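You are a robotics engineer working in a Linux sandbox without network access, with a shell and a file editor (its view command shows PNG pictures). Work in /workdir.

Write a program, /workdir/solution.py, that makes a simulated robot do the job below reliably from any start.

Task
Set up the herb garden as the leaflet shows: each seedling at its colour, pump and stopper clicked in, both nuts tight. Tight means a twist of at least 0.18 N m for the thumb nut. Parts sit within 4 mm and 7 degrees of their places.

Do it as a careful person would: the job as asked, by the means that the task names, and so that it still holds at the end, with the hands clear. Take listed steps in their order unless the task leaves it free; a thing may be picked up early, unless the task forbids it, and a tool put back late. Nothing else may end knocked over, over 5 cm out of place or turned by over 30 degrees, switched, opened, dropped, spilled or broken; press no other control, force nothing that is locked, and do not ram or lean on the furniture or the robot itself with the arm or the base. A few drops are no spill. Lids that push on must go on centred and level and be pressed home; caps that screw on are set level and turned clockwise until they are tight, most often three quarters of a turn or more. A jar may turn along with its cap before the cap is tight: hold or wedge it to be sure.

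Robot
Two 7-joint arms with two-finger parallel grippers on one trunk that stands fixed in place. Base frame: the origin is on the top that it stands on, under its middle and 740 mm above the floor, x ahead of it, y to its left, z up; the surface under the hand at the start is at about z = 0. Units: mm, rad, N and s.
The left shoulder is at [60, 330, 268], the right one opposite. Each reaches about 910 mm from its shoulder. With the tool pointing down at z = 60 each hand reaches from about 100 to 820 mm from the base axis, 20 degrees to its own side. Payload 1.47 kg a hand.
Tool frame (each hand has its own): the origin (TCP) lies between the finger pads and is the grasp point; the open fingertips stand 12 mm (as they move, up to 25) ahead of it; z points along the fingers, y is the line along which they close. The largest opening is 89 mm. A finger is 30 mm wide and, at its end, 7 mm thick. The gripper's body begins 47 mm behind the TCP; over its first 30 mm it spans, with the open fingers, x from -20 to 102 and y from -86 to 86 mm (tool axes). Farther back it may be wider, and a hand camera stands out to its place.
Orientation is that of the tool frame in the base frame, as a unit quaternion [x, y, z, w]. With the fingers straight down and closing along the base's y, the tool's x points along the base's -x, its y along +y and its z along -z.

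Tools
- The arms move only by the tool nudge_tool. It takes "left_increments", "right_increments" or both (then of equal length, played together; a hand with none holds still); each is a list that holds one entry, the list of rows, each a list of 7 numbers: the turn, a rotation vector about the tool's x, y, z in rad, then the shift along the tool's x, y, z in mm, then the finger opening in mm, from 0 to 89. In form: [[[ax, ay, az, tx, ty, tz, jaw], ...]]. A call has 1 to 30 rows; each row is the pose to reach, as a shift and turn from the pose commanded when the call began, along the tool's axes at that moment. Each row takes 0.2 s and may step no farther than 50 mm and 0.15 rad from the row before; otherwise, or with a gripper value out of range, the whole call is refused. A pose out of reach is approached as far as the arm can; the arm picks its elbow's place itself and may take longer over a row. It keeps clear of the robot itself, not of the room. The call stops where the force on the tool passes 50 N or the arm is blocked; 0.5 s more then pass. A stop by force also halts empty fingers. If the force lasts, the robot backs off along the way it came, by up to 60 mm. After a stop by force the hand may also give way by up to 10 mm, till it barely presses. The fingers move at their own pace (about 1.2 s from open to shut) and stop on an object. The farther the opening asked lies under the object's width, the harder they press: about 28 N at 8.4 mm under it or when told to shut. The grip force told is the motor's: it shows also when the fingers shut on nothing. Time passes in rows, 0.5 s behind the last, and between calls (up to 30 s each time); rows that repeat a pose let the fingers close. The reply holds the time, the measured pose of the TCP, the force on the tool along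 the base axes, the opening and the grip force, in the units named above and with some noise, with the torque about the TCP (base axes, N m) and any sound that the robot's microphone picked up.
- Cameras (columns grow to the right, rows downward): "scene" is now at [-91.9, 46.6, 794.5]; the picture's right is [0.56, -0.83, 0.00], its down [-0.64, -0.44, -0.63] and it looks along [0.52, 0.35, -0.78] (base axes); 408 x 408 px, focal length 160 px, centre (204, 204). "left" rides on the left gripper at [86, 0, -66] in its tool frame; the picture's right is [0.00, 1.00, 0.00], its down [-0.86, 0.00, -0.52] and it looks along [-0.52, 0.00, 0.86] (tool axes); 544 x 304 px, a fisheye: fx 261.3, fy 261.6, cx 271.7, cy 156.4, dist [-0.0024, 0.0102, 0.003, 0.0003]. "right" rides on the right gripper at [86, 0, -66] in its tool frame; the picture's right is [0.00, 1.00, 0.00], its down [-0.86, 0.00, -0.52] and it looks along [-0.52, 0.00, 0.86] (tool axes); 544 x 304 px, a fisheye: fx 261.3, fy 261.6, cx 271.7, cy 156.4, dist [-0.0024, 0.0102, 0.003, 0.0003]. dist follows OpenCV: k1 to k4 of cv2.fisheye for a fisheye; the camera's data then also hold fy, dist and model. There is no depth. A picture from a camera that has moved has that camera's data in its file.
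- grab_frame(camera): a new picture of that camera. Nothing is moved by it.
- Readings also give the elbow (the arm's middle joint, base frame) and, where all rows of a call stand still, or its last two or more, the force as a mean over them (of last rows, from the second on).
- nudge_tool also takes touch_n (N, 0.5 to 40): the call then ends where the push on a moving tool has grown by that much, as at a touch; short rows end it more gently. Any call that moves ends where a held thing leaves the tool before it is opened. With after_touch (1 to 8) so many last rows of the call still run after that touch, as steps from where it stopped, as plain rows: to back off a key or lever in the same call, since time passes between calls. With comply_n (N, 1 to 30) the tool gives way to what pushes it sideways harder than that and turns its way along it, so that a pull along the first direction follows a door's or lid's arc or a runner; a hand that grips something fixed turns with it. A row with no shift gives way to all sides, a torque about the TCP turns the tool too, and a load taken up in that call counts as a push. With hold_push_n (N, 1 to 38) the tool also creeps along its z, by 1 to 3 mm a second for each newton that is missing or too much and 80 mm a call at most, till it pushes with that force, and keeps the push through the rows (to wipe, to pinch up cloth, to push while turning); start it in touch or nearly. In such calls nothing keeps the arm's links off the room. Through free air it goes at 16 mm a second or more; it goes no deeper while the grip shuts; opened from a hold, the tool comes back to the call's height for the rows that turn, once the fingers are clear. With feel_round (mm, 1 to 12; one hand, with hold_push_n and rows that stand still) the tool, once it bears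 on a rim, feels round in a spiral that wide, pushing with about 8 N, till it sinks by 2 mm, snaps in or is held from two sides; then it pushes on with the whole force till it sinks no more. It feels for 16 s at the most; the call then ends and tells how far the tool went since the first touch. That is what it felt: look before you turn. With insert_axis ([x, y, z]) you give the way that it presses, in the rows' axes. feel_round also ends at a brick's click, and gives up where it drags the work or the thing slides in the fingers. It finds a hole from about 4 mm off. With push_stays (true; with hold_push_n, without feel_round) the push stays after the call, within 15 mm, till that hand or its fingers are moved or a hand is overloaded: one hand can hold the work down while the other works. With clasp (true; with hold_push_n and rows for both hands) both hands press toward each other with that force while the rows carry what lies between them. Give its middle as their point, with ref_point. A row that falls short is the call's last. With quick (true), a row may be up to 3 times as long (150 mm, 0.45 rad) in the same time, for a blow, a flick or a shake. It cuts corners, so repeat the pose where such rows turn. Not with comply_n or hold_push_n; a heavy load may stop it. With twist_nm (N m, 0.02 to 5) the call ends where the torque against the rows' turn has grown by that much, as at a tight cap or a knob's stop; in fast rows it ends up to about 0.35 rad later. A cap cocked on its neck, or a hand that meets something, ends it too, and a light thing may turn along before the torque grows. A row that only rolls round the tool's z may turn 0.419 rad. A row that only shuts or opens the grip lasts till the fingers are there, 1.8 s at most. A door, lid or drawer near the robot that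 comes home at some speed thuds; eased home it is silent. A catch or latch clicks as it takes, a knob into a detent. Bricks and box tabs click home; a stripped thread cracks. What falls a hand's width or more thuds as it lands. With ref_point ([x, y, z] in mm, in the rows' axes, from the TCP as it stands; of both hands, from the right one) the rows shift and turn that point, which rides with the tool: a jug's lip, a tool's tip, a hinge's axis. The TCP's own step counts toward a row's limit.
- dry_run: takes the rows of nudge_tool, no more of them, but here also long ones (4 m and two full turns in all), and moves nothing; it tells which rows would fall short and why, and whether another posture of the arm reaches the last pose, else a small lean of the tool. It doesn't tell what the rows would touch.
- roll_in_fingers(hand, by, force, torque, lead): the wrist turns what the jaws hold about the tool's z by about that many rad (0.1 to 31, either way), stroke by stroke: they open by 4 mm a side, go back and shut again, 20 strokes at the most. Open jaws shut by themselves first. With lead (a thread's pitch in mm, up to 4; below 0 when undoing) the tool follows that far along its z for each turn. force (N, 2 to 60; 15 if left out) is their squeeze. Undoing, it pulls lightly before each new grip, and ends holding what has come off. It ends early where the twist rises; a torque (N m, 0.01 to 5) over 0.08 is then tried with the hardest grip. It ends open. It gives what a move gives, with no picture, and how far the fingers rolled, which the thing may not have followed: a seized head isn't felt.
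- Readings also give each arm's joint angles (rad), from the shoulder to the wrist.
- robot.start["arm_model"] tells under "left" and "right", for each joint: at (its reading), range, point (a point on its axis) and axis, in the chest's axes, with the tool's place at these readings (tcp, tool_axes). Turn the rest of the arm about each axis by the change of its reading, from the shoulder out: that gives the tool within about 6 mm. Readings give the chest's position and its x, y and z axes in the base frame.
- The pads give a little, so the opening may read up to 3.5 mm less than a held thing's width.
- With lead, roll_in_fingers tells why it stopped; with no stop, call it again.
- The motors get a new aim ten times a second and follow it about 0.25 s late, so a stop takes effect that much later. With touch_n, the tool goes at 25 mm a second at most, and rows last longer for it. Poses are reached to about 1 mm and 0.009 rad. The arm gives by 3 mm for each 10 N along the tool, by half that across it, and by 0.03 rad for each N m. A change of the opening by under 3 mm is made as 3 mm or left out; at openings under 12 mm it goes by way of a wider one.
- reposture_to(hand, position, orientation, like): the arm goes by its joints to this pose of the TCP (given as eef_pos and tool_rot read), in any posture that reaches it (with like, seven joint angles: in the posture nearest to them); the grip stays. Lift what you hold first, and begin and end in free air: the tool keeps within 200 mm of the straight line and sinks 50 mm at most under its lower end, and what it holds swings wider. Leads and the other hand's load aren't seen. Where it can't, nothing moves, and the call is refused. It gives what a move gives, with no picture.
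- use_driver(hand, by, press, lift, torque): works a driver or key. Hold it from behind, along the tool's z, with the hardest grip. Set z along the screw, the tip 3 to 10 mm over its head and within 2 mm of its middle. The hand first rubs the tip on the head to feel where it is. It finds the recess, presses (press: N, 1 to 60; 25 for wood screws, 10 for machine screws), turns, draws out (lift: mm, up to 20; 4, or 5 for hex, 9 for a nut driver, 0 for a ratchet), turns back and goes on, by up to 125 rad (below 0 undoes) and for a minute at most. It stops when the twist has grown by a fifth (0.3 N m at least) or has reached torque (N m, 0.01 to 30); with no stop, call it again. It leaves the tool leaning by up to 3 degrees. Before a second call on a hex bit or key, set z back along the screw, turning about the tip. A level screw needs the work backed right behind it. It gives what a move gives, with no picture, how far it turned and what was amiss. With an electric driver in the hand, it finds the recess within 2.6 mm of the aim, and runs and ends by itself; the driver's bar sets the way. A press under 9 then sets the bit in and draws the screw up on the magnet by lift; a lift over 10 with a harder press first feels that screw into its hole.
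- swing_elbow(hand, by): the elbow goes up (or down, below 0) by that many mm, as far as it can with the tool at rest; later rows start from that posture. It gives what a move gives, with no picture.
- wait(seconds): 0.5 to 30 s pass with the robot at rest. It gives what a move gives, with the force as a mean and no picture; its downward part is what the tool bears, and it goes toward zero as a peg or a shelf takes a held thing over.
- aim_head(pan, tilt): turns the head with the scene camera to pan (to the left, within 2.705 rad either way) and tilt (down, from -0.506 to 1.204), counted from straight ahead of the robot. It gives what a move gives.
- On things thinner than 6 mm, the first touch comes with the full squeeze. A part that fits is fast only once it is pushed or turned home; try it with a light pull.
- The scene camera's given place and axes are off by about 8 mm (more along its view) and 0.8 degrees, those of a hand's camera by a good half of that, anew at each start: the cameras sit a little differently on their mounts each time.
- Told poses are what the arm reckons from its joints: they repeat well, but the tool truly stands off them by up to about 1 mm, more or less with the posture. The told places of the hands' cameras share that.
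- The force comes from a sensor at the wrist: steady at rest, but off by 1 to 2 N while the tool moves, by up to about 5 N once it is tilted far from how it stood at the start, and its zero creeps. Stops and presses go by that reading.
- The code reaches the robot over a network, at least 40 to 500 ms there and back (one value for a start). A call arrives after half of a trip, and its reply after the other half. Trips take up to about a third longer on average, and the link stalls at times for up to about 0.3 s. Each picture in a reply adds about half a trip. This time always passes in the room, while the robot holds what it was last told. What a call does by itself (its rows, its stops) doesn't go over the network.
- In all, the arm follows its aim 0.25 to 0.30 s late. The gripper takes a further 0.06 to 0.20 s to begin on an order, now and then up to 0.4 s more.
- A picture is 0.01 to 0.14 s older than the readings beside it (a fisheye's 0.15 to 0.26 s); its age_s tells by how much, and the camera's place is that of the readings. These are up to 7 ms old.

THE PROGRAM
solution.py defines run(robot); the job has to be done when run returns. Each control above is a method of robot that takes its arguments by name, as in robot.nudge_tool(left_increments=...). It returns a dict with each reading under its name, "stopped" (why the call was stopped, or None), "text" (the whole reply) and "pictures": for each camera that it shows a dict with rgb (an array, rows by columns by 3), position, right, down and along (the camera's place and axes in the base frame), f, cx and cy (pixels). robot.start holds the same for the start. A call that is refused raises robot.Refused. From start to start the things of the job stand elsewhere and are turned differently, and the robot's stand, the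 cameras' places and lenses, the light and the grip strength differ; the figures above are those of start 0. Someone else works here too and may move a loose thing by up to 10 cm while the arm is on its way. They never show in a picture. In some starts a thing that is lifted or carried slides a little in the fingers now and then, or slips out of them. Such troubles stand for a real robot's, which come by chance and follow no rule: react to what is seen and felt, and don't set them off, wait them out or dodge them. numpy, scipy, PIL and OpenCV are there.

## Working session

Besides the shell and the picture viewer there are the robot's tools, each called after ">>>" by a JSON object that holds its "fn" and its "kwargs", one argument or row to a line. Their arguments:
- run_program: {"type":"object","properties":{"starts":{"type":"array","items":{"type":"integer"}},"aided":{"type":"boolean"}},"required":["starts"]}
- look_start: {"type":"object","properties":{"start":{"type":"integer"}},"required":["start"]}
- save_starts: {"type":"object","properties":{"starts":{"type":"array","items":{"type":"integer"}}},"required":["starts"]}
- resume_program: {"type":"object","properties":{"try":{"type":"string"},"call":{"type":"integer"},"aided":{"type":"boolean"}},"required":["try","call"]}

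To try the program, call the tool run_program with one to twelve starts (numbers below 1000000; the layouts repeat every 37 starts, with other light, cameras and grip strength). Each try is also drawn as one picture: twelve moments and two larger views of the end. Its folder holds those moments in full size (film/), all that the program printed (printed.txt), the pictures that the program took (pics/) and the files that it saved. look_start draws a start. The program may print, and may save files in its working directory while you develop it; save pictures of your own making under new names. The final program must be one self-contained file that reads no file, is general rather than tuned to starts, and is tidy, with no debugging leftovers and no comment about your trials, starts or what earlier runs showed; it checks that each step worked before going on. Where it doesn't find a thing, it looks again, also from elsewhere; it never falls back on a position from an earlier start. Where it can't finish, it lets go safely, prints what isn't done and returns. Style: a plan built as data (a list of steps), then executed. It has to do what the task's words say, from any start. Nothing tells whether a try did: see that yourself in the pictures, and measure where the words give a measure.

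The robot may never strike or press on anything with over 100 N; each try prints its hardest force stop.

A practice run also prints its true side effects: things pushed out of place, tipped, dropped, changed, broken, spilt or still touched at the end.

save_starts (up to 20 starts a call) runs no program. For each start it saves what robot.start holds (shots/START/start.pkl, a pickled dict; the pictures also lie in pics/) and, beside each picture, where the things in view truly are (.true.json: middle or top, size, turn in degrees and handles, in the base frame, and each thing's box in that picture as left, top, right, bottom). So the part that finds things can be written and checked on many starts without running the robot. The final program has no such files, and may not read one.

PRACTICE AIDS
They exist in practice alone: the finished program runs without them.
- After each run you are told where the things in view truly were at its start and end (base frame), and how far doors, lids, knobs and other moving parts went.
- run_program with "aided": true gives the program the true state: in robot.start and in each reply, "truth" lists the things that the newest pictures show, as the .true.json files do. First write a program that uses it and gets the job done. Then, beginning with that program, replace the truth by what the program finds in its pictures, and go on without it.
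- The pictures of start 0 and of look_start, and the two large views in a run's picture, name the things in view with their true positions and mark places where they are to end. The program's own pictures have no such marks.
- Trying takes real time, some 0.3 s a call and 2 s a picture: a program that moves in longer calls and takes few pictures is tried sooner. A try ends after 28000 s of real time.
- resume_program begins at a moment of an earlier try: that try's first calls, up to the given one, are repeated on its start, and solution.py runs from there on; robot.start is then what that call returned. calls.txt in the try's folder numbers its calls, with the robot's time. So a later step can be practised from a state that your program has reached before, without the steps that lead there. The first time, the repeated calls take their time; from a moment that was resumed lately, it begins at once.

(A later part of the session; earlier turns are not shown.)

```bash
cd /workdir; cat src/e_arms.py src/f_rig.py
```

```text
# ---------------------------------------------------------------- arms and free room

def clearance(balls, solids, enough=40.0):
    """For each set of balls (sets x balls x 4): its least distance from the solids."""
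    least = np.full(len(balls), enough)
    reach = balls[..., 3:] + enough
    lows, highs = balls[..., :3] - reach, balls[..., :3] + reach
    low, high = lows.min((0, 1)), highs.max((0, 1))
    for solid in solids:
        bottom, top = solid.corners.min(0), solid.corners.max(0)
        if np.all(bottom < high) and np.all(top > low):
            sets, members = np.nonzero(np.all((lows < top) & (highs > bottom), -1))
            near = balls[sets, members]
            np.minimum.at(least, sets, solid.distance(near[:, :3]) - near[:, 3])
    return least


def balls_at(poses, balls):
    points = balls[:, :3] @ poses[:, :3, :3].transpose(0, 2, 1) + poses[:, None, :3, 3]
    return np.concatenate([points, np.broadcast_to(balls[:, 3:], points.shape[:2] + (1,))], -1)


def ball_solids(balls):
    return [cone(radius, (z - radius, z + radius), at=(x, y)) for x, y, z, radius in balls]


class Arm:
    """The kinematics of one arm, from the robot's own description of it."""

    def __init__(self, start, side):
        model = start["arm_model"][side]
        chest = pose_of(start["chest position"], Rotation.from_matrix(np.transpose(start["chest axes"])).as_matrix())
        self.axes, self.points = unit(np.array(model["axis"]) @ chest[:3, :3].T), carry(chest, model["point"])
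        self.low, self.high = np.transpose(model["range"])
        upright = self.frames(-np.array([model["at"]]))[0]
        self.axes = np.einsum("jab,jb->ja", upright[:, :3, :3], self.axes)
        self.points = np.einsum("jab,jb->ja", upright[:, :3, :3], self.points) + upright[:, :3, 3]
        self.tool = upright[6] @ chest @ pose_of(model["tcp"], Rotation.from_matrix(np.transpose(model["tool_axes"])).as_matrix())
        self.base, self.sense = self.points[0] * (1, 1, 0), np.sign(self.axes[0, 2])

    def frames(self, joints):
        """How each link has moved, for a list of postures."""
        frames, moved = [], np.eye(4)
        for axis, point, angles in zip(self.axes, self.points, joints.T):
            link = np.tile(np.eye(4), (len(joints), 1, 1))
            link[:, :3, :3] = Rotation.from_rotvec(angles[:, None] * axis).as_matrix()
            link[:, :3, 3] = point - link[:, :3, :3] @ point
            moved = moved @ link
            frames.append(moved)
        return np.stack(frames, 1)

    def poses(self, joints):
        return self.frames(joints)[:, 6] @ self.tool

    def pivots(self, frames):
        return np.einsum("njab,jb->nja", frames[..., :3, :3], self.points) + frames[..., :3, 3]

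    def balls(self, joints):
        """The shape of the upper arm and forearm in each posture."""
        pivots = self.pivots(self.frames(joints))
        shares = np.array([0.0, 0.25, 0.5, 0.75, 1.0])[:, None]
        centres = [pivots[:, None, a] * (1 - shares) + pivots[:, None, b] * shares for a, b in ((1, 3), (3, 5))]
        radii = np.broadcast_to(np.array([85.0, 85, 70, 70, 75, 75, 65, 58, 58, 65])[:, None], (len(joints), 10, 1))
        return np.concatenate([np.concatenate(centres, 1), radii], -1)

    def links(self, joints):
        """The same shape in one posture, as solids."""
        return ball_solids(self.balls(joints[None])[0])

    def bearing(self, points):
        return np.arctan2(points[..., 1] - self.base[1], points[..., 0] - self.base[0])

    def postures(self, poses, near=None, margin=0.12):
        """Joint angles for tool poses and whether they are within reach.

        The upper arm is left untwisted, or twisted as in the posture near.
        """
        poses, free = np.asarray(poses), [0, 1, 3, 4, 5, 6]
        joints = np.tile([0, 0, 0, 2.0, 0, 1.2, 0] if near is None else near, (len(poses), 1))
        if near is None:
            bearing = self.bearing(poses[:, :3, 3] - 240 * poses[:, :3, 2])
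            joints[:, 0] = self.sense * bearing
            joints[:, 6] = self.sense * (bearing - np.arctan2(poses[:, 1, 1], poses[:, 0, 1]) - np.pi / 2)
        missed = np.arange(len(poses))
        for _ in range(25):
            frames = self.frames(joints[missed])
            now, wanted = frames[:, 6] @ self.tool, poses[missed]
            turn = Rotation.from_matrix(wanted[:, :3, :3] @ now[:, :3, :3].transpose(0, 2, 1)).as_rotvec()
            miss = np.hstack([(wanted - now)[:, :3, 3] / 300, turn])
            axes = np.einsum("njab,jb->nja", frames[..., :3, :3], self.axes)
            slopes = np.concatenate([np.cross(axes, now[:, None, :3, 3] - self.pivots(frames)) / 300, axes], 2)[:, free]
            step = np.linalg.solve(slopes @ slopes.transpose(0, 2, 1) + 1e-4 * np.eye(6), slopes @ miss[..., None])[..., 0]
            joints[np.ix_(missed, free)] += step / np.maximum(1, 2 * np.abs(step).max(1))[:, None]
            missed = missed[norm(miss) > 1e-3]
            if not len(missed):
                break
        if near is None:
            joints[:, 6] = wrap(joints[:, 6])
        reached = np.all((joints > self.low + margin) & (joints < self.high - margin), 1)
        reached[missed] = False
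        return joints, reached

    def column(self, swivel=None):
        """The arm's foot and shoulder as solids; with its first joint's angle, the shoulder's bulge too."""
        solids = [cone(70, (0, 22), at=self.base[:2]), cone(58, (0, 170), at=self.base[:2]),
                  cone(74, (170, 345), at=self.base[:2])]
        if swivel is None:
            return solids
        return solids + [cone(82, (230, 440), at=carry(standing(self.base, self.sense * swivel), (-15, self.sense * 65, 0))[:2])]


HEAD_POLE = [cone(52, (0, 62)), block((-34, 40), around(56), (0, 900), pose=spin(y=-0.26))]
TABLE_TOP = block(around(6000), around(6000), (-100, -3))
# ---------------------------------------------------------------- the robot

CALL_LIMIT = 3000
ROW_STEP, ROW_TURN, SWING = 48.0, 0.14, 1.0
CLUTTER, PRESS_LIMIT = 70.0, 45.0
CRUISE_HEIGHTS = (0, 110, 160, 210, 260, 310, 360, 410, 460, 510, 560)


class Trouble(Exception):
    """Something did not go as planned; the step may be tried again."""


class NoWay(Trouble):
    """A hand cannot get to where it was sent."""


class GiveUp(Exception):
    """Going on would be of no use."""


class Link:
    """The robot's controls and its latest readings."""

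    def __init__(self, robot):
        self.robot, self.readings, self.calls, self.clicked = robot, dict(robot.start), 0, False

    def call(self, control, **arguments):
        self.calls += 1
        if self.calls > CALL_LIMIT:
            raise GiveUp("too many attempts were needed")
        try:
            reply = getattr(self.robot, control)(**arguments)
        except self.robot.Refused as refusal:
            raise NoWay(f"{control} was refused: {refusal}") from refusal
        self.readings.update(reply)
        self.clicked |= any(sound in reply.get("heard", "") for sound in ("snap", "click"))
        return reply


class Hand:
    """One arm with its gripper and camera."""

    def __init__(self, link, side):
        self.link, self.side, self.arm = link, side, Arm(link.readings, side)
        self.opening, self.mount = 89.0, np.zeros(6)
        self.gains = white_balance(link.readings["pictures"][side])
        self.load, self.load_pose, self.setbacks = None, None, []

    def reading(self, name):
        return np.array(self.link.readings[f"{self.side}_{name}"], float)

    @property
    def pose(self):
        return pose_of(self.reading("eef_pos"), Rotation.from_quat(self.reading("tool_rot")).as_matrix())

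    @property
    def joints(self):
        return self.reading("joint angles")

    @property
    def width(self):
        return float(self.reading("gripper_width"))

    @property
    def force(self):
        return self.reading("contact_force")

    def view(self, picture):
        self.gains = white_balance(picture, self.gains)
        if self.width > 88 and not self.mount.any():
            fit = find_mount(picture, self.pose, self.gains)
            self.mount[:3] = origin(fit.pose) * (fit.quality > 0.5)
        view = View(picture, self.pose, self.width, self.mount, self.gains)
        if self.load:
            view.screens.append((self.load.kind.model, self.pose @ self.load_pose))
        return view

    def look(self):
        return self.view(self.link.call("grab_frame", camera=self.side)["pictures"][self.side])

    def nudge(self, poses, **options):
        start = self.pose
        rows = [[*turn_between(start, pose), *carry(inverse(start), origin(pose)), self.opening] for pose in poses]
        return self.link.call("nudge_tool", **{f"{self.side}_increments": [np.round(rows, 5).tolist()]}, **options)

    def follow(self, path, step=ROW_STEP, **options):
        """Moves along a list of poses and comes to rest. Tells whether a touch stopped it first."""
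        done = 0
        while done < len(path):
            poses = [self.pose]
            while done < len(path) and len(poses) < 20:
                poses += line_of(poses[-1], path[done], step, ROW_TURN)
                done += 1
            reply = self.nudge(poses[1:] + [poses[-1]] * 2 * (done == len(path)), **options)
            if reply["stopped"]:
                if "as much as was asked" in reply["stopped"]:
                    return True
                raise Trouble(reply["stopped"])
            if f"{self.side} hand out of reach" in reply["text"] and norm(origin(self.pose) - origin(poses[-1])) > 3:
                raise NoWay(f"the {self.side} hand fell short of {origin(poses[-1]).round()}")
        return False

    def move(self, pose, step=ROW_STEP, **options):
        return self.follow(line_of(self.pose, pose, step, ROW_TURN), step, **options)

    def descend(self, pose):
        """Goes down to a pose, ready to stop at anything in the way."""
        if self.move(pose, step=5, touch_n=6) and self.pose[2, 3] > pose[2, 3] + 2:
            self.setbacks += [pose, pose @ spin(z=np.pi)]
            raise Trouble(f"the {self.side} hand met something at {origin(self.pose).round()}")

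    def settle(self, pose):
        """Makes good what the arm fell short of a pose."""
        for _ in range(2):
            if norm(origin(self.pose) - origin(pose)) > 0.4 or norm(turn_between(self.pose, pose)) > 0.004:
                self.move(pose, step=5, touch_n=6)

    def lower(self, pose, start):
        """Lowers the load, slowly from a height above a tool pose on, till it bears. Returns how far above the pose that is."""
        if self.pose[2, 3] < pose[2, 3] + start - 2 or not self.move(raised(pose, start), step=5, touch_n=5):
            self.settle(raised(pose, min(start, self.pose[2, 3] - pose[2, 3])))
            self.move(raised(pose, -6), step=1.5, touch_n=4)
        note("lowered", self, pose)
        return self.pose[2, 3] - pose[2, 3]

    def feel(self, force, radius):
        """Feels round for the opening under the load. Tells whether the load sank or is held from two sides."""
        down = (self.pose[:3, :3].T @ -UP).tolist()
        reply = self.nudge([self.pose] * 2, hold_push_n=force, feel_round=radius, insert_axis=down)
        note("felt", self, self.pose, extra(reply))
        return bool(reply["stopped"])

    def press(self, floor):
        """Presses down harder and harder, till a click or the height floor, and takes the strain off again."""
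        aim = origin(self.pose)
        for _ in range(16):
            if self.link.clicked or self.force[2] > PRESS_LIMIT or self.pose[2, 3] < floor:
                break
            step = np.r_[0.15 * self.force[:2], -np.clip((PRESS_LIMIT + 2 - self.force[2]) / 2, 1, 3.5)]
            stopped = self.nudge([shift(*step) @ self.pose] * 3)["stopped"]
            aim = origin(self.pose) if stopped else aim + step
            note("press", self, raised(self.pose, floor + 7 - self.pose[2, 3]), self.link.clicked)
        self.move(shift(*origin(self.pose) - aim) @ self.pose, step=4)
        note("eased", self)

    def screw(self, torque):
        """Turns what stands between the fingers clockwise till it resists with a torque. Returns how far, or None."""
        rolled = 0.0
        for _ in range(5):
            reply = self.link.call("roll_in_fingers", hand=self.side, by=15, force=20, torque=torque, lead=1.0)
            note("rolled", self, self.pose, extra(reply))
            rolled += reply.get("fingers rolled", 0.0)
            if "rose to the torque" in (reply["stopped"] or ""):
                return rolled
        return None

    def rise(self, height):
        """Goes straight up, slowly at first, as far as the arm reaches."""
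        start = self.pose
        with contextlib.suppress(NoWay):
            self.follow([raised(start, part) for part in (2, 5, 9, 15, 25, 40, 60) if part < height] + [raised(start, height)], 25)

    @contextlib.contextmanager
    def dipping(self):
        """Whatever happens meanwhile, the hand comes back up to its present height."""
        height = self.pose[2, 3]
        try:
            yield
        finally:
            if self.pose[2, 3] < height - 2:
                self.rise(height - self.pose[2, 3])

    def grip(self, opening):
        self.opening = float(np.clip(opening, 0, 89))
        self.nudge([self.pose])

    def holds(self, kind):
        return self.reading("grip_force") > 5 and max(kind.width - 4, self.opening + 0.8, 3) < self.width < kind.width + 3

    def solids(self, joints):
        """The room that this arm takes in a posture."""
        gripper = balls_at(self.arm.poses(joints[None]), rod((20, 0, -60), (0, 0, -200), 95, 3))[0]
        return self.arm.column(joints[0]) + self.arm.links(joints) + ball_solids(gripper)

    def load_balls(self):
        return balls_at(self.load_pose[None], part_balls(self.load.kind))[0] if self.load else None

    @staticmethod
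    def shape(opening, load):
        return gripper_balls(round(opening)) if load is None else np.vstack([gripper_balls(round(opening)), load])

    def room(self, joints, things, body, opening, load=None):
        """For each posture, the distances that the arm keeps from the things and from the robot's body."""
        balls = balls_at(self.arm.poses(joints), self.shape(opening, load))
        links = self.arm.balls(joints)[:, 3:]
        return (np.minimum(clearance(balls, things), clearance(links, things) + 12),
                np.minimum(clearance(balls, body + self.arm.column()), clearance(links, body) + 12))

    def ladder(self, pose, near, things, body, opening, load):
        """Poses straight above a pose and their postures, as far up as the hand can go."""
        poses = np.array([raised(pose, height) for height in np.arange(0, max(580 - pose[2, 3], 1), 23.0)])
        joints, reached = self.arm.postures(poses, near, margin=0.03)
        room = np.minimum(*self.room(joints, things, body, opening, load))
        fine = reached & (room > min(room[0], 3) - 1)
        count = 1 + np.argmin(np.append(fine[1:], False))
        return poses[:count], joints[:count]

    def route(self, goal, things, body, start=None):
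        """The shortest clear way to a pose: poses straight up, postures across and poses straight down."""
        arm, opening = self.arm, self.width
        start = self.joints if start is None else start
        load = self.load_balls()
        rise, rise_joints = self.ladder(self.pose, start, things, body, opening, load)
        fall, fall_joints = self.ladder(goal, arm.postures([goal])[0][0], things, body, opening, load)
        ways = {}
        for height in CRUISE_HEIGHTS:
            up, down = (min(np.searchsorted(poses[:, 2, 3], height), len(poses) - 1) for poses in (rise, fall))
            first, last = rise_joints[up], fall_joints[down]
            for radius in (0, 400, 300, 220, 160):
                stations = [first, last]
                if radius:
                    middle, reached = arm.postures([tool_down(arm.base + (radius, 0, height), np.pi)])
                    if not reached[0]:
                        continue
                    stations[1:1] = [np.r_[end[0] + end[2], middle[0, 1:6], end[6]] for end in (first, last)]
                joints = np.vstack([between(a, b, 0.06) for a, b in zip([first] + stations, stations)])
                run = np.cumsum(norm(np.diff(arm.poses(joints)[:, :3, 3], axis=0, prepend=[origin(rise[up])])))
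                ways[run[-1] + 23 * (up + down) + (80 if radius else 0)] = up, down, stations, joints, run
        best, widest = None, -12.0
        for _, (up, down, stations, joints, run) in sorted(ways.items()):
            from_things, from_body = self.room(joints, things, body, opening, load)
            room = np.minimum(from_things, from_body + 4)
            wanted = np.minimum(22, np.minimum(max(room[0], 0) + run / 4, max(room[-1], 0) + (run[-1] - run) / 4))
            lowest = balls_at(arm.poses(joints), self.shape(opening, load))[..., 2].min()
            spare = min(np.min(room - wanted), (lowest - CLUTTER) / 10)
            if spare > widest:
                best, widest = (rise[up], stations, fall[down]), spare
            if spare >= -0.5:
                break
        if best is None:
            raise NoWay(f"the {self.side} hand has no clear way to {origin(goal).round()}")
        return best

    def back_out(self, things, body):
        """Moves level to where there is more room, as from under the other arm's shoulder."""
        load = self.load_balls()
        top = self.ladder(self.pose, self.joints, things, body, self.width, load)[0][-1]
        ways = np.array([[shift(*carry(spin(z=k * np.pi / 6), (run, 0, 0))) @ top for run in range(0, 91, 15)] for k in range(12)])
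        joints, reached = self.arm.postures(ways.reshape(-1, 4, 4), self.joints, margin=0.03)
        room = np.where(reached, np.minimum(*self.room(joints, things, body, self.width, load)), -99).reshape(12, -1)
        best = np.argmax(np.where(room.min(1) > min(room[0, 0], 5) - 1, room.sum(1), -np.inf))
        if room[best, -1] > room[0, 0] + 5:
            self.follow([top, ways[best, -1]], 25)

    def go(self, goal, things, body):
        try:
            top, stations, above = self.route(goal, things, body)
        except NoWay:
            self.back_out(things, body)
            top, stations, above = self.route(goal, things, body)
        if top[2, 3] > self.pose[2, 3] + 1:
            self.move(top)
        for first, last in zip(stations, stations[1:]):
            weights = np.array([1, 1, 1, 1, 1, 1, 0.3])
            for posture in np.linspace(first, last, int(np.ceil(np.abs((last - first) * weights).max() / SWING)) + 1)[1:]:
                self.reposture(above if np.allclose(posture, stations[-1]) else self.arm.poses(posture[None])[0], posture)
        self.move(goal)

    def reposture(self, pose, posture):
        reply = self.link.call("reposture_to", hand=self.side, position=origin(pose).tolist(),
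                               orientation=Rotation.from_matrix(pose[:3, :3]).as_quat().tolist(), like=posture.tolist())
        if reply["stopped"]:
            raise Trouble(reply["stopped"])


def between(first, last, step):
    return np.linspace(first, last, int(np.abs(last - first).max() / step) + 2)[1:]
```

```bash
cd /workdir; cat src/g_bench.py src/h_grasps.py
```

```text
# ---------------------------------------------------------------- the two hands at the table

PARKING = ((90, 400, 500), (115, 400, 500), (65, 400, 500), (90, 250, 560), (40, 250, 560), (0, 230, 560), (-35, 230, 560))
TALLEST = 270
MOUNT_PLAY = np.array([4, 4, 7, 0.008, 0.008, 0.008])


class Bench:
    """Moves the hands about the table and keeps track of what stands on it."""

    def __init__(self, robot):
        self.link = Link(robot)
        self.hands = [Hand(self.link, side) for side in ("left", "right")]
        self.things = [Thing(name) for name, kind in KINDS.items() for _ in range(kind.count)]
        pictures = robot.start["pictures"]
        scene = View(pictures["scene"], gains=white_balance(pictures["scene"]))
        self.wall = find_wall([scene] + [hand.view(pictures[hand.side]) for hand in self.hands])
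        self.middle = carry(inverse(self.wall), scene.onto(scene.centre, 0.0))[1]
        self.area = (-840, -40), (self.middle - 720, self.middle + 800)
        self.unexplored = [block(around(6000), around(6000), (0, TALLEST))]
        self.doubts, self.spots = [], np.zeros((0, 3))
        self.fixed = HEAD_POLE + [solid for hand in self.hands for solid in hand.arm.column()]
        self.parking = {hand: self.parking_place(hand) for hand in self.hands}

    def named(self, name):
        return [thing for thing in self.things if thing.name == name]

    def other(self, hand):
        return self.hands[hand is self.hands[0]]

    def resting(self, *without):
        carried = [hand.load for hand in self.hands]
        return [thing for thing in self.things if thing.pose is not None and thing not in (*without, *carried)]

    def solids(self, *without):
        return [TABLE_TOP, block((-25, 500), around(6000), (0, 2000), pose=self.wall), *self.unexplored,
                *(piece.placed(thing.pose) for thing in self.resting(*without) for piece in thing.kind.hull)]

    def scenery(self, point, *without):
        """The things that may stand before or behind a point in a close picture."""
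        near = [thing for thing in self.resting(*without) if norm(thing.middle[:2] - point[:2]) < thing.kind.reach + 200]
        robot = [solid for solid in self.fixed if solid.distance(point) < 250]
        return [(robot, np.eye(4))] * bool(robot) + [(thing.kind.model, thing.pose) for thing in near]

    def relocate(self, thing, pose):
        """Notes that a thing has moved, and with it all that is fitted together with it."""
        motion = pose @ np.linalg.inv(thing.pose)
        for member in self.things:
            if member.root is thing.root:
                member.pose = motion @ member.pose

    def free_spots(self, thing, kind, towards):
        """Poses for a thing on the bare table in the attitude of a kind, well apart and the handiest first."""
        spots = self.spots[self.spots[:, 2] > min(kind.reach + 30, 110)] * (1, 1, 0)
        detour = norm(spots - thing.middle) + 0.5 * norm(spots - towards) + 2 * np.maximum(norm(spots) - 500, 0)
        balls, solids, chosen = part_balls(kind), self.solids(thing)[1:], []
        for spot in spots[np.argsort(detour)]:
            if len(chosen) < 30 and all(norm(spot - other) > 60 for other in chosen):
                poses = np.array([standing(spot, yaw) @ kind.rest for yaw in kind.headings(np.pi / 4)])
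                clear = poses[clearance(balls_at(poses, balls), solids + HEAD_POLE) > 30]
                chosen += [spot] * bool(len(clear))
                yield from clear

    def body(self, hand, parked=True):
        """The rest of the robot, as it stands or as it will once the other hand is parked."""
        other = self.other(hand)
        return HEAD_POLE + other.solids(other.arm.postures([self.parking[other]])[0][0] if parked else other.joints)

    def parking_place(self, hand):
        """A pose beside the table's middle that the hand can swing to without nearing the wall."""
        arm, outward = hand.arm, np.sign(hand.arm.base[1])
        for bearing, radius, height in PARKING:
            bearing *= outward * DEG
            sweep = np.linspace(arm.bearing(origin(hand.pose)), bearing, 12)
            way = arm.base + np.c_[np.cos(sweep), np.sin(sweep), 0 * sweep] * np.r_[[200] * 11, radius][:, None]
            if carry(inverse(self.wall), way)[:, 0].max() < -170:
                break
        return tool_down(way[-1] + height * UP, bearing + np.pi)

    def park(self, hand):
        if norm(origin(hand.pose) - origin(self.parking[hand])) > 10:
            hand.go(self.parking[hand], self.solids(), self.body(hand, parked=False))

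    def travel(self, hand, goal):
        """Brings a hand to a pose by a clear way, with the other hand parked."""
        self.park(self.other(hand))
        hand.go(goal, self.solids(), self.body(hand))

    def sight(self, camera, points, solids=()):
        """How well a hand's camera in a pose would show each of the points, from 0 to 1."""
        local = carry(inverse(camera), points)
        distance = norm(local)
        across, down = (unit(local[:, :2]) * np.arccos(local[:, 2:] / distance[:, None])).T
        seen = (np.abs(across) < 0.9) & (np.abs(down) < 0.52) & ((down < 0.1) | (np.abs(across) < 0.25))
        if solids:
            seen[seen] = first_hits(solids, origin(camera), points[seen] - origin(camera))[0] > 1
        return seen * np.minimum(520 / distance, 1) ** 2

    def blinds(self, hand, joints):
        """What may stand between a hand's camera and the table."""
        upright = [piece.placed(thing.pose) for thing in self.resting() if thing.name in BY_THE_WALL for piece in thing.kind.hull]
        return upright + self.fixed + hand.arm.links(joints)

    def vantages(self, hands, points, weights, aims, distance, used):
        """Hands and clear poses by how much they show of the weighted points, unlike the views used so far."""
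        turns = np.array([tool_down((0, 0, 0), yaw * DEG, pitch * DEG) for pitch in (-31, -15, 0) for yaw in range(0, 360, 20)])
        offsets = -distance * (turns @ CAMERA)[:, :3, 2] - (turns @ CAMERA)[:, :3, 3]
        poses = np.array([shift(*(aim + offset)) @ turn for aim in aims for offset, turn in zip(offsets, turns)])
        choices = []
        for hand in hands:
            near = poses[(norm(poses[:, :2, 3] - hand.arm.base[:2]) < 760) & (poses[:, 0, 3] > -150)]
            if not len(near):
                continue
            joints, reached = hand.arm.postures(near, margin=0.25)
            idle = bool(used) and used[-1].mount is not hand.mount
            for pose, posture in zip(near[reached], joints[reached]):
                novelty = min([2, *(norm(turn_between(view.tool, pose)) + norm(origin(view.tool) - origin(pose)) / 300 for view in used)])
                appeal = novelty / (1 + 0.15 * idle + 0.05 * np.abs(posture - hand.joints).max() + 0.1 * abs(posture[4]))
                choices.append((appeal * self.sight(pose @ CAMERA, points) @ weights, appeal, hand, pose, posture))
        solids, bodies, checked = self.solids(), {hand: self.body(hand) for hand in hands}, []
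        for hope, appeal, hand, pose, posture in sorted(choices, key=lambda choice: -choice[0])[:300]:
            while checked and checked[-1][0] >= hope:
                yield checked.pop()[1:]
            if hope > 0 and min(hand.room(posture[None], solids, bodies[hand], 89))[0] > 30:
                gain = appeal * self.sight(pose @ CAMERA, points, self.blinds(hand, posture)) @ weights
                checked = sorted([*checked, (gain, hand, pose)], key=lambda choice: choice[0])
        yield from (choice[1:] for choice in reversed(checked))

    def snapshot(self, hands, points, weights, aims, distance, views):
        """Adds a picture from the best vantage that a hand can get to, and returns that hand."""
        for hand, pose in itertools.islice(self.vantages(hands, points, weights, aims, distance, views), 8):
            with contextlib.suppress(NoWay):
                self.travel(hand, pose)
                views.append(hand.look())
                return hand
        return None

    def views_of(self, hand, thing, distances):
        """Pictures of a thing from different sides, as many as the hand can get."""
        points, views = carry(thing.pose, thing.kind.corners), []
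        aims = [carry(thing.pose, (share * thing.kind.reach, 0, thing.kind.height)) for share in (0, -0.5, 0.5)]
        for distance in distances:
            self.snapshot([hand], points, np.ones(len(points)), aims, distance, views)
        return views

    def survey(self, focus=None):
        """Looks over the table, first round a focus if there is one, till the things without a pose are found."""
        lost = [thing for thing in self.things if thing.pose is None]
        points, aims = (level_grid(self.wall, *self.area, cell).reshape(-1, 3) for cell in (50, 190))
        unseen, views, before = np.ones(len(points)), [], []
        if focus is not None:
            aims = np.vstack([aims, focus * (1, 1, 0)])

        def trust(point):
            aside = abs(carry(inverse(self.wall), point)[1] - self.middle - 100) if focus is None else 2 * norm(point - focus)
            return 0.4 ** sum(norm((point - doubt)[:2]) < 25 for doubt in self.doubts) / (1 + (aside / 700) ** 4)

        for radius, looks in zip((110, 200, 400, 1000, 2000), (6 if focus is None else 2, 3, 3, 4, 4)):
            wanted = 1 if focus is None else np.exp(-0.5 * (norm(points - focus) / radius) ** 2)
            for _ in range(looks):
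                if hand := self.snapshot(self.hands, points, unseen * wanted, aims, 520 if focus is None else 420, views):
                    unseen *= 1 - 0.7 * self.sight(views[-1].pose, points, self.blinds(hand, hand.joints))
            for thing in lost:
                thing.pose = None
            chart = Chart(views, self.wall, *self.area, 4.0)
            scores = search(chart, self.things, self.fixed, trust, spilt=focus is not None)
            doubtful = [thing for thing, score in scores.items() if score < 0.6
                        and not any(name == thing.name and norm(thing.middle - place) < 25 for name, place in before)]
            if len(scores) == len(lost) and not doubtful:
                break
            before = [(thing.name, thing.middle) for thing in scores]
            points = np.vstack([points, *(carry(thing.pose, (0, 0, thing.kind.height)) for thing in doubtful)])
            unseen = np.append(unseen, [25 * (0.7 - scores[thing]) for thing in doubtful])
        if focus is None:
            self.unexplored, self.spots = [], chart.bare_spots()
        for thing in lost:
            if thing.pose is None:
                raise GiveUp(f"the {thing.name} was not found")
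        return views

    def explore(self):
        """Finds everything, and the spots of bare table that are clear of the wooden rests under the parts."""
        views = self.survey()
        for hand in self.hands:
            views += self.calibrate(hand, views)
        for thing in self.things:
            if thing.name not in BY_THE_WALL:
                thing.pose = measure(thing, views, 8, self.scenery(thing.middle, thing), turned=True).pose
            if thing.kind.support:
                footprint = thing.kind.hull[0].placed(standing(origin(thing.pose) * (1, 1, 0) - UP, heading(thing.pose)))
                self.spots[:, 2] = np.minimum(self.spots[:, 2], footprint.distance(self.spots * (1, 1, 0)) - 25)

    def examine(self, thing, slack, spilt=False):
        """Measures a thing closely from two sides and tells whether it is there. If spilt, it may lie any way."""
        hand = min(self.hands, key=lambda hand: norm(thing.middle - hand.arm.base))
        views = self.views_of(hand, thing, (320, 280) if thing.kind.reach > SMALL else (220, 220))
        if not views:
            return False
        others, place = self.scenery(thing.middle, thing), standing(thing.middle * (1, 1, 0))
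        guesses = [thing] + [Thing(thing.name, place @ kind.rest) for kind in ATTITUDES[thing.name] if spilt and kind is not thing.kind]
        fit = max((measure(guess, views, slack, others, turned=spilt) for guess in guesses), key=lambda fit: fit.quality)
        note("locate", thing, fit)
        if fit.quality > 0.4:
            self.relocate(thing, fit.pose)
        return fit.quality > 0.4

    def seek(self, thing):
        """Finds a thing again that is not where it was taken to be."""
        if (thing.base or thing.askew or thing.kind.reach > SMALL) and self.examine(thing, 25):
            return
        if thing.base or any(rider.base is thing for rider in self.things):
            raise Trouble(f"the {thing.name} cannot be made out")
        former, focus, thing.pose, thing.askew = thing.pose, thing.middle * (1, 1, 0), None, False
        try:
            self.survey(focus)
        finally:
            thing.pose = former if thing.pose is None else thing.pose
        self.examine(thing, 10, spilt=True)

    def calibrate(self, hand, far_views):
        """Finds how a hand's camera sits on its mount from several views of one thing, and returns those."""
        for thing in [*self.named("tank"), *self.named("deck"), *self.named("lamp"), *self.named("basket")]:
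            if norm(thing.middle - hand.arm.base) < 640:
                views = self.views_of(hand, thing, (300, 220, 220, 300))
                if len(views) >= 3:
                    own = views + [view for view in far_views if view.mount is hand.mount]
                    others = self.scenery(thing.middle, thing)
                    thing.pose = measure(thing, own, 10, others, turned=True).pose
                    fit = measure(thing, own, 8, others, MOUNT_PLAY)
                    if fit.quality > 0.4:
                        thing.pose = fit.pose
                        return views
                    hand.mount[:] = 0
        return []
# ---------------------------------------------------------------- choosing grasps

PITCHES = np.arange(-60, 61, 10) * DEG
PAD_BACK, FINGER_HALF = 11.0, 15.0
APPROACH_GAP, RELEASE_GAP, TABLE_GAP = 16.0, 9.0, 3.0


@functools.cache
def grips(kind):
    """The tool's poses in a part's frame in which it can hold the part, and how awkward each is."""
    x, y, z = carry(kind.rest, (0, kind.across, kind.waist))
    poses, costs = [], []
    for (rank, hold), slide, roll, pitch, yaw in itertools.product(enumerate(kind.holds), kind.slides, kind.rolls, PITCHES,
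                                                                   (0, np.pi) if kind.facets == 1 else (0,)):
        pads = (x + slide, y, max(z, hold + PAD_BACK * np.cos(pitch) + FINGER_HALF * abs(np.sin(pitch))))
        poses.append(inverse(kind.rest) @ tool_down(pads, yaw, pitch) @ spin(x=roll) @ shift(z=PAD_BACK - finger_tips(kind.width)))
        costs.append(0.3 * rank + abs(slide) / (10 if kind.tilt else 25) + 10 * abs(roll))
    poses, costs = np.array(poses), np.array(costs)
    fits = clearance(balls_at(poses, gripper_balls(round(kind.width + APPROACH_GAP))), kind.hull) > 1
    return poses[fits], costs[fits]


def squared(kind, held):
    """A part's pose in the tool frame once the closing fingers have turned and centred it."""
    pads = shift(z=finger_tips(kind.width) - PAD_BACK)
    held = pads @ spin(*np.cross(held[:3, 1], (0, np.sign(held[1, 1]), 0))) @ inverse(pads) @ held
    return shift(y=-carry(held, (0, kind.across, 0))[1]) @ held


def strain(bench, hand, poses, opening, rise, without):
    """How awkward tool poses are for a hand that comes down from rise above them; infinite if impossible."""
    arm, flat = hand.arm, poses.reshape(-1, 4, 4)
    sideways, slant = np.abs(flat[:, 2, 1]), np.arccos(np.clip(-flat[:, 2, 2], -1, 1))
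    costs = 4 * sideways + 2 * slant ** 2 + slant / 2
    left = np.flatnonzero((norm(flat[:, :2, 3] - arm.base[:2]) < 880) & (slant < 1.15) & (sideways < 0.5))
    for setback in hand.setbacks:
        costs += 3 * np.exp(-np.sum(((flat - setback)[:, :3] / (0.9, 0.9, 0.9, 70)) ** 2, (1, 2)))
    solids, body = bench.solids(*without), bench.body(hand)
    for height in (0, rise):
        if len(left):
            joints, reached = arm.postures(shift(z=height) @ flat[left])
            left, joints = left[reached], joints[reached]
        if len(left):
            from_things, from_body = hand.room(joints, solids, body, opening)
            slack = np.minimum(joints - arm.low, arm.high - joints).min(1)
            costs[left] += (2 * np.maximum(1 - from_things / 10, 0) ** 2 + 3 * np.maximum(1 - from_body / 35, 0) ** 2
                            + 2 * np.maximum(1 - slack / 0.45, 0) ** 2 + 0.3 * np.abs(joints[:, 4])
                            + 3 * np.maximum(0.7 - np.abs(joints[:, [3, 5]]), 0).sum(1))
            left = left[(from_things > 0.5) & (from_body > 3)]
    if len(left):
        aloft = flat[left]
        aloft[:, 2, 3] = 260
        costs[left] += 4 * (clearance(balls_at(aloft, gripper_balls(round(opening))), body) < 5)
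    result = np.full(len(flat), np.inf)
    result[left] = costs[left]
    return result.reshape(poses.shape[:-2])


def headroom(kind):
    """How far above its grip a hand has a part clear of its fingers and in sight."""
    return kind.top - min(kind.holds) + 32


@dataclass
class Goal:
    """Where a part is to be let go of, coming down from rise above; with upright, by a tool that is not pitched."""
    pose: np.ndarray
    rise: float
    upright: bool = False


@dataclass
class Grasp:
    """A hand, a thing, the turn that stands for the thing's pose and the tool's pose in that turned frame."""
    cost: float
    hand: Hand
    thing: Thing
    turn: np.ndarray
    grip: np.ndarray

    @property
    def tool(self):
        return self.thing.pose @ self.turn @ self.grip


def leaving(bench, hand, thing, pose, held):
    """The cost of picking a thing up from a pose, for each of its turns and each of the grips held."""
    kind = thing.kind
    return strain(bench, hand, pose @ kind.turns[:, None] @ held, kind.width + APPROACH_GAP, headroom(kind), [thing])


def arriving(bench, hand, thing, goal, held):
    """The same for setting it down at a goal."""
    kind = thing.kind
    costs = strain(bench, hand, goal.pose @ kind.turns[:, None] @ held, kind.width + RELEASE_GAP, goal.rise, [thing])
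    return costs + np.where(goal.upright & (held[:, 2, 2] > -0.99), np.inf, 0)


def best_grasp(bench, things, goal, hands, stay=0.0):
    """The least awkward way to take one of the things to a goal, if any. stay weighs a turn of the tool."""
    found = []
    for hand, thing in itertools.product(hands, things):
        kind = thing.kind
        held, costs = grips(kind)
        costs = costs + arriving(bench, hand, thing, goal, held).min(0)
        held, costs = held[np.isfinite(costs)], costs[np.isfinite(costs)]
        if len(held):
            likeness = np.einsum("tgab,ab->tg", (thing.pose @ kind.turns[:, None] @ held)[..., :3, :3], hand.pose[:3, :3])
            total = costs + leaving(bench, hand, thing, thing.pose, held) + stay * np.sqrt(np.abs(3 - likeness))
            turn, grip = np.unravel_index(np.argmin(total), total.shape)
            found.append(Grasp(total[turn, grip], hand, thing, kind.turns[turn], held[grip]))
    return min((grasp for grasp in found if np.isfinite(grasp.cost)), key=lambda grasp: grasp.cost, default=None)


def on_table(kind, spot):
    return Goal(raised(spot, TABLE_GAP), headroom(kind))


def staging(bench, thing, goal):
    """The cost of taking a thing to a goal by way of the table, and where to put it there.

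    It is stood upright if it can be, and else laid where it can be stood upright next.
    """
    start, upright = thing.pose, KINDS[thing.name]
    for kind in [kind for kind in ATTITUDES[thing.name] if kind.tilt <= thing.kind.tilt]:
        found = []
        for spot in bench.free_spots(thing, kind, origin(goal.pose)):
            if first := best_grasp(bench, [thing], on_table(kind, spot), bench.hands):
                thing.pose = spot
                onward = goal if kind is upright else on_table(upright, standing(thing.middle * (1, 1, 0)))
                second, thing.pose = best_grasp(bench, [thing], onward, bench.hands), start
                if second:
                    found.append((first.cost + second.cost + norm(origin(spot) - thing.middle) / 300, thing, on_table(kind, spot)))
            if len(found) >= (6 if kind is upright else 16):
                break
        if found:
            cost, thing, spot = min(found, key=lambda choice: choice[0])
            return cost + 5 * (kind is not upright), thing, spot
    return np.inf, thing, None
```

```bash
cd /workdir; cat src/i_job.py src/j_steps.py
```

```text
# ---------------------------------------------------------------- handling parts

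SLIDE = np.array([7, 0.5, 7, 0, 0.4, 0])
SEEN, AWKWARD = 0.25, 6.5


class Missing(Trouble):
    """A thing is not where it was taken to be."""

    def __init__(self, thing):
        super().__init__(f"the {thing.name} is not where it was")
        self.thing = thing


class Worker:
    """Picks parts up, carries them and lets go of them."""

    def __init__(self, bench):
        self.bench = bench

    def hover(self, hand, tool, height):
        """Brings a hand to a height above a tool pose, or as near to that as it reaches."""
        bench = self.bench
        poses = np.array([raised(tool, height * share) for share in (1, 0.85, 0.7, 0.55)])
        joints, reached = hand.arm.postures(poses)
        goal = poses[np.argmax(reached & (hand.room(joints, [], bench.body(hand), hand.width)[1] > 3))]
        try:
            if norm((origin(goal) - origin(hand.pose))[:2]) > 20 or norm(turn_between(goal, hand.pose)) > 0.3:
                bench.travel(hand, goal)
            elif goal[2, 3] > hand.pose[2, 3] - 5:
                hand.move(goal)
            else:
                hand.descend(goal)
        except NoWay:
            hand.setbacks.append(tool)
            raise

    def locate(self, thing, views, slack, turned=False):
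        fit = measure(thing, views, slack, self.bench.scenery(thing.middle, thing), turned=turned)
        note("locate", thing, fit)
        if fit.quality < (SEEN / 2 if norm(origin(fit.pose) - origin(thing.pose)) < 1.5 else SEEN):
            raise Missing(thing)
        self.bench.relocate(thing, fit.pose)

    def mind_neighbours(self, thing, view):
        """Measures the small things round a thing anew, as far as a view shows them."""
        for other in self.bench.resting(thing):
            if other.base is None and other.kind.reach < SMALL and norm((other.middle - thing.middle)[:2]) < thing.kind.reach + 120:
                fit = measure(other, [view], 8, self.bench.scenery(other.middle, other))
                if fit.quality > 0.5 and fit.count > 30:
                    note("locate", other, fit)
                    other.pose = fit.pose

    def fetch(self, things, goal):
        """Takes one of the things into a hand that can bring it to a goal, by way of the table if need be."""
        bench = self.bench
        for relays_left in (4, 3, 2, 1, 0):
            grasp = best_grasp(bench, things, goal, bench.hands)
            direct = grasp.cost if grasp else np.inf
            if direct < AWKWARD or not relays_left:
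                break
            cost, thing, spot = min((staging(bench, thing, goal) for thing in things), key=lambda choice: choice[0])
            if cost < direct:
                self.stand(self.pick(best_grasp(bench, [thing], spot, bench.hands), spot), spot)
                things = [thing]
            elif grasp:
                break
            else:
                self.make_room(things[0])
        return self.pick(grasp, goal)

    def make_room(self, thing):
        """Moves the nearest loose neighbour of a hemmed-in thing farther off."""
        bench = self.bench
        loose = [other for other in bench.resting(thing) if other.base is None and other.kind.holds]
        gaps = {other: min(piece.placed(other.pose).distance(thing.middle) for piece in other.kind.hull) for other in loose}
        for other in sorted((other for other in loose if gaps[other] < 100), key=gaps.get):
            for spot in bench.free_spots(other, other.kind, other.middle):
                aside = on_table(other.kind, spot)
                if norm(origin(spot) - thing.middle) > other.kind.reach + 150 and (grasp := best_grasp(bench, [other], aside, bench.hands)):
                    return self.stand(self.pick(grasp, aside), aside)
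        raise Missing(thing)

    def approach(self, grasp, goal):
        """Brings the open fingers over a thing, measuring it on the way, and returns the grasp as corrected."""
        if grasp is None:
            raise Trouble("no hand can take the part to its place")
        hand, thing, kind = grasp.hand, grasp.thing, grasp.thing.kind
        note("pick", grasp)
        hand.grip(kind.width + APPROACH_GAP)
        in_sight = np.clip(65 / max(-grasp.tool[2, 0], 0.1), headroom(kind), headroom(kind) + 70)
        for height, slack in ((in_sight, 14), (headroom(kind), 4)):
            self.hover(hand, grasp.tool, height)
            view = hand.look()
            try:
                self.locate(thing, [view], slack, turned=slack > 10)
            except Missing:
                hand.setbacks.append(grasp.tool)
                raise
            if slack > 10:
                self.mind_neighbours(thing, view)
            elif thing.name == "nut" and not (thing.base or thing.askew):
                thing.pose = right_way_round(thing, view)
            grasp = best_grasp(self.bench, [thing], goal, [hand], stay=3)
            if grasp is None or thing.kind is not kind:
                raise Trouble(f"the {thing.name} needs another grasp")
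        self.hover(hand, grasp.tool, headroom(kind))
        return grasp

    def pick(self, grasp, goal):
        grasp = self.approach(grasp, goal)
        hand, thing, kind = grasp.hand, grasp.thing, grasp.thing.kind
        with hand.dipping():
            hand.descend(grasp.tool)
            hand.grip(kind.width - kind.squeeze)
            note("gripped", hand, grasp.tool)
            if not hand.holds(kind):
                hand.grip(kind.width + APPROACH_GAP)
                raise Missing(thing)
            hand.load, hand.load_pose = thing, squared(kind, inverse(hand.pose) @ thing.pose @ grasp.turn)
            if thing.askew and hand.move(raised(hand.pose, 10), step=2, touch_n=10):
                self.release(hand, thing.pose)
                raise Trouble(f"the {thing.name} is stuck")
            thing.askew = False
        return hand

    def check_load(self, hand, view):
        """Notes it if the load has slid in the fingers."""
        thing, tool, model = hand.load, hand.pose, hand.load.kind.model
        if not hand.holds(thing.kind):
            raise Trouble(f"the {thing.name} has slipped out of the fingers")
        held, others = tool @ hand.load_pose, self.bench.scenery(origin(tool))
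        pads = tool @ shift(z=finger_tips(hand.width) - PAD_BACK)
        steady = fit_model(model, held, [view], np.array([1, 0.5, 0, 0, 0.01, 0]), (3, 2, 2), others, pads)
        slid = fit_model(model, sweep(model, held, [view], SLIDE, others, pads), [view], SLIDE / 5, (3, 2, 2), others, pads)
        note("load", hand, steady)
        note("load", hand, slid)
        if slid.count > 30 and slid.quality > max(steady.quality + 0.25, 0.4):
            hand.load_pose = inverse(tool) @ slid.pose
            view.screens[-1] = model, slid.pose

    def aim(self, hand, goal):
        """The turn of a goal's pose at which a hand best sets down its load, if there is one."""
        costs = arriving(self.bench, hand, hand.load, goal, inverse(hand.load_pose)[None])[:, 0]
        return hand.load.kind.turns[np.argmin(costs)] if np.isfinite(costs.min()) else None

    def release(self, hand, pose):
        """Lets go of the load, which comes to rest in a pose."""
        thing = hand.load
        thing.pose, hand.load = pose, None
        hand.grip(max(hand.width + RELEASE_GAP, 16))
        hand.rise(headroom(thing.kind))

    def stand(self, hand, *spots):
        """Puts the load on the table, at a spot if one is given. If something is in the way, it tries one more."""
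        bench, thing = self.bench, hand.load
        for last_try in (False, True):
            spots = itertools.chain(spots, (on_table(kind, pose) for kind in (KINDS[thing.name], thing.kind)
                                            for pose in bench.free_spots(thing, kind, origin(hand.pose))))
            for spot in spots:
                if (turn := self.aim(hand, spot)) is not None:
                    break
            else:
                raise Trouble(f"there is no room to put the {thing.name} down")
            self.hover(hand, spot.pose @ turn @ inverse(hand.load_pose), spot.rise)
            self.check_load(hand, hand.look())
            with hand.dipping():
                if hand.lower(spot.pose @ turn @ inverse(hand.load_pose), 5) < 5 or last_try:
                    return self.release(hand, raised(spot.pose, -TABLE_GAP))
            bench.spots[norm(bench.spots[:, :2] - spot.pose[:2, 3]) < 60, 2] = 0
            spots = ()

    def free_hands(self):
        for hand in self.bench.hands:
            if hand.load:
                self.stand(hand)

    def stand_down(self):
        """Puts down whatever is still held and takes both hands out of the way."""
        self.bench.link.calls = 0
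        for _ in range(3):
            with contextlib.suppress(Trouble):
                for hand in self.bench.hands:
                    hand.load = hand.load if hand.load and hand.holds(hand.load.kind) else None
                self.free_hands()
                for hand in sorted(self.bench.hands, key=lambda hand: hand.pose[2, 3]):
                    self.bench.park(hand)
                return
# ---------------------------------------------------------------- the steps of the leaflet

TIGHT = 0.25
PECKS = ((0, 0), (2, 0), (-2, 0), (0, 1.5), (0, -1.5), (4, 0), (-4, 0), (2, 1.5), (-2, -1.5), (2, -1.5), (-2, 1.5))
ATTEMPTS = 12


def set_in(hand, tool, depth):
    """Lowers the load into a loose seat, feeling for the opening where it catches."""
    for radius in (4, 4, 7, 0):
        above = hand.lower(tool, depth + 5)
        if above < 3 + depth / 6:
            return
        if radius:
            hand.feel(8, radius)
            tool = raised(hand.pose, tool[2, 3] - hand.pose[2, 3])
    raise Trouble(f"the {hand.load.name} does not go in")


def tuck_in(hand, tool, depth):
    """Dips one corner of the deck into the tank, slides it up to the walls and then lays the deck level."""
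    seat = tool @ hand.load_pose
    end = -1 if inverse(hand.load_pose)[0, 3] > 0 else 1
    corner = np.array([end * DECK_LONG / 2, -DECK_WIDE / 2, 0])

    def tucked(along, across, height, slant):
        slope = slant * (depth + 0.5)
        return (seat @ shift(*corner + (end * along, -across, height)) @ spin(slope / DECK_WIDE, end * slope / DECK_LONG)
                @ shift(*-corner) @ inverse(hand.load_pose))

    hand.move(tucked(-4, -4, depth + 12, 1), step=10)
    hand.settle(tucked(-4, -4, depth + 12, 1))
    if hand.move(tucked(-4, -4, 4.5, 1), step=3, touch_n=4):
        raise Trouble("the deck does not go in")
    note("dipped", hand, tucked(-4, -4, 4.5, 1))
    hand.move(tucked(3, 2.5, 4.5, 1), step=2)
    note("slid", hand, tucked(3, 2.5, 4.5, 1))
    hand.follow([tucked(2.5, 2, 4.5, slant) for slant in (0.8, 0.6, 0.4, 0.2, 0)])
    note("levelled", hand, tucked(2.5, 2, 4.5, 0))
    if hand.lower(tucked(2, 1.5, 0, 0), 4.5) > 4:
        raise Trouble("the deck does not go in")


def peck_in(hand, tool, depth):
    """Tries a long load's foot at places round its opening in turn, as feeling round would only tilt it."""
    across = tool[:3, 1]
    for forth, aside in PECKS:
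        aim = shift(*forth * np.cross(across, UP) + aside * across) @ tool
        if hand.lower(aim, depth + 4) < depth - 8:
            return set_in(hand, aim, depth)
        hand.rise(5)
    raise Trouble(f"the {hand.load.name} does not go in")


def drop_in(hand, tool, depth):
    """Holds the load well inside its opening, from where it settles by itself."""
    if hand.move(raised(tool, depth + 5), step=5, touch_n=5) or hand.move(tool, step=4, touch_n=4):
        note("touched", hand, tool)
        if hand.pose[2, 3] > tool[2, 3] + 6:
            raise Trouble(f"the {hand.load.name} does not go in")


def click_in(hand, tool, depth):
    """Presses the load home till it clicks."""
    hand.link.clicked = False
    if hand.lower(tool, depth + 5) > depth - 2.5:
        hand.feel(8, 4)
    hand.press(tool[2, 3] - 7)
    if not hand.link.clicked:
        raise Trouble(f"the {hand.load.name} does not click in")


def tighten(worker, nut):
    """Runs a nut down its stud till it is tight."""
    goal = Goal(nut.pose, headroom(nut.kind), upright=True)
    grasp = worker.approach(best_grasp(worker.bench, [nut], goal, worker.bench.hands, stay=1), goal)
    with grasp.hand.dipping():
        grasp.hand.descend(raised(grasp.tool, 3))
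        rolled = grasp.hand.screw(TIGHT)
    if rolled is None:
        raise Missing(nut)


@dataclass
class Step:
    """One part, its seat on a base, how it gets there and from how far above the seat it is guided in.

    looks are the heights for pictures on the way; a part that hides its base has it measured beforehand instead.
    drop is the height at which it is let go of, and mark is a model of what shows the seat itself.
    """
    part: str
    base: str
    seat: np.ndarray
    fit: Callable
    depth: float
    looks: tuple
    hides: bool = False
    drop: float = 0.0
    mark: list = None
    finish: Callable = None


PLAN = [
    Step("pump", "tank", shift(RING_X, 0, TANK_FLOOR), click_in, 8, (85, 22)),
    Step("deck", "tank", shift(z=LEDGE), tuck_in, 10, (60,), hides=True),
    Step("stopper", "deck", shift(STOPPER_X, 0, DECK_THICK - FLANGE), click_in, 9, (60, 25)),
    *(Step("basket", "deck", shift(*hole, DECK_THICK - BASKET_RIM), drop_in, 30, (70, 45), drop=10.5) for hole in HOLES.values()),
    *(Step(herb, "deck", shift(*hole, DECK_THICK - BASKET_RIM + BASKET_FLOOR), set_in, 25, (95, 62)) for herb, hole in HOLES.items()),
    *(Step("post", "tank", shift(end * SOCKET_X, 0, SOCKET_FLOOR), peck_in, 54, (90, 66)) for end in ENDS),
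    Step("lamp", "tank", shift(z=SOCKET_FLOOR + POST_SHOULDER), set_in, 28, (60,), hides=True),
    *(Step("nut", "lamp", shift(end * SOCKET_X, 0, NUT_SEAT), set_in, 8, (70, 45), drop=6, mark=STUD, finish=tighten) for end in ENDS),
]


class Fitting:
    """One step of the plan under way. An attempt goes on from wherever the one before was cut short."""

    def __init__(self, worker, step):
        self.worker, self.bench, self.step = worker, worker.bench, step
        self.base = self.bench.named(step.base)[0]
        self.hand, self.part, self.finished, self.misses = None, None, False, 0

    @property
    def goal(self):
        return Goal(raised(self.base.pose @ self.step.seat, self.step.drop), self.step.looks[0], self.step.finish is tighten)

    def attempt(self):
        if self.part is None:
            self.hand = self.holder()
            self.place()
        if self.step.finish and not self.finished:
            self.step.finish(self.worker, self.part)
            self.part.pose, self.finished = raised(self.part.pose, -self.step.drop), True
        self.inspect()

    def holder(self):
        """The hand with the part in it. A part that has missed its seat twice is put down and taken anew."""
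        for hand in self.bench.hands:
            if hand.load and self.misses < 2:
                return hand
        self.worker.free_hands()
        loose = [thing for thing in self.bench.named(self.step.part) if thing.base is None]
        loose = [thing for thing in loose if thing.askew] or loose
        if self.step.hides:
            self.preview(loose)
        self.misses = 2
        hand, self.misses = self.worker.fetch(loose, self.goal), 0
        return hand

    def preview(self, loose):
        grasp = best_grasp(self.bench, loose, self.goal, self.bench.hands)
        hand = grasp.hand if grasp else min(self.bench.hands, key=lambda hand: norm(self.base.middle - hand.arm.base))
        if views := self.bench.views_of(hand, self.base, (260, 260)):
            self.worker.locate(self.base, views, 6)

    def place(self):
        step, worker, hand, part = self.step, self.worker, self.hand, self.hand.load
        self.misses += 1
        if (turn := worker.aim(hand, self.goal)) is None:
            self.misses += 1
            raise Trouble(f"the {step.part} cannot reach its place as it is held")
        for height in step.looks:
            worker.hover(hand, self.goal.pose @ turn @ inverse(hand.load_pose), height)
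            view = hand.look()
            worker.check_load(hand, view)
            if not step.hides:
                worker.locate(self.base, [view], 8 if height == step.looks[0] else 3)
        seat = self.goal.pose
        if step.mark:
            marked = self.base.pose @ shift(*origin(step.seat)[:2], self.base.kind.height)
            fit = fit_model(step.mark, marked, [view], np.array([2.0, 2, 0, 0, 0, 0]), (5, 3, 2, 2))
            note("locate", Thing("stud", marked), fit)
            seat = fit.pose @ inverse(marked) @ seat if fit.quality > SEEN else seat
        tool = seat @ turn @ inverse(hand.load_pose)
        worker.hover(hand, tool, step.looks[-1])
        with hand.dipping():
            step.fit(hand, tool, step.depth)
            worker.release(hand, hand.pose @ hand.load_pose)
        self.part, self.finished, part.base = part, False, self.base
        part.pose = raised(seat, 0 if step.finish else -step.drop) @ turn

    def inspect(self):
        """Makes sure by a picture that the part sits in its seat, and where in doubt by more of them."""
        bench, part, hand = self.bench, self.part, self.hand
        hand.rise(40)
        views = [hand.look()]
        for more in ((), (200 + part.kind.reach / 2,) * 2):
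            views += bench.views_of(hand, part, more)
            with contextlib.suppress(Missing):
                self.worker.locate(self.base, views, 6)
            others = bench.scenery(part.middle, part)
            seated = measure(part, views, 3, others)
            note("locate", part, seated)
            if seated.quality > 0.45 and norm(origin(seated.pose) - origin(part.pose)) < 3.5:
                return
        astray = measure(Thing(part.name, part.pose, askew=True), views, 15, others)
        note("locate", part, astray)
        gap = norm(carry(astray.pose, part.kind.corners).mean(0) - carry(part.pose, part.kind.corners).mean(0))
        if max(astray.quality, seated.quality) < SEEN or (gap > 3.5 and astray.quality > seated.quality + 0.1):
            part.pose = astray.pose
            raise Missing(part)

    def recover(self, trouble):
        """Finds what has slipped out of the fingers or is not where it was."""
        for hand in self.bench.hands:
            if hand.load and not hand.holds(hand.load.kind):
                part, seat, hand.load = hand.load, self.base.pose @ self.step.seat, None
                below = origin(hand.pose @ hand.load_pose)
                part.askew = bool(norm((below - origin(seat))[:2]) < 20)
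                part.pose = standing(origin(seat) if part.askew else below * (1, 1, 0), heading(hand.pose @ hand.load_pose))
                hand.grip(part.kind.width + APPROACH_GAP)
                self.bench.seek(part)
        if isinstance(trouble, Missing):
            self.worker.free_hands()
            if trouble.thing is self.part:
                self.part.base, self.part.askew, self.part = None, True, None
            self.bench.doubts.append(trouble.thing.middle)
            self.bench.seek(trouble.thing)


def persist(attempt, recover=None):
    """Makes attempts till one works."""
    trouble = None
    for _ in range(ATTEMPTS):
        try:
            if trouble and recover:
                recover(trouble)
            return attempt()
        except Trouble as error:
            trouble = error
            note("TROUBLE", trouble)
            print(f"Trying again: {trouble}")
    raise GiveUp(str(trouble))


def run(robot):
    bench = Bench(robot)
    worker, to_do = Worker(bench), list(PLAN)
    try:
        persist(bench.explore)
        while to_do:
            note("STEP", to_do[0].part)
            fitting = Fitting(worker, to_do[0])
            persist(fitting.attempt, fitting.recover)
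            to_do.pop(0)
    except GiveUp as reason:
        print(f"Stopped, as {reason}. Not done: {', '.join(step.part for step in to_do)}.")
    finally:
        worker.stand_down()
```

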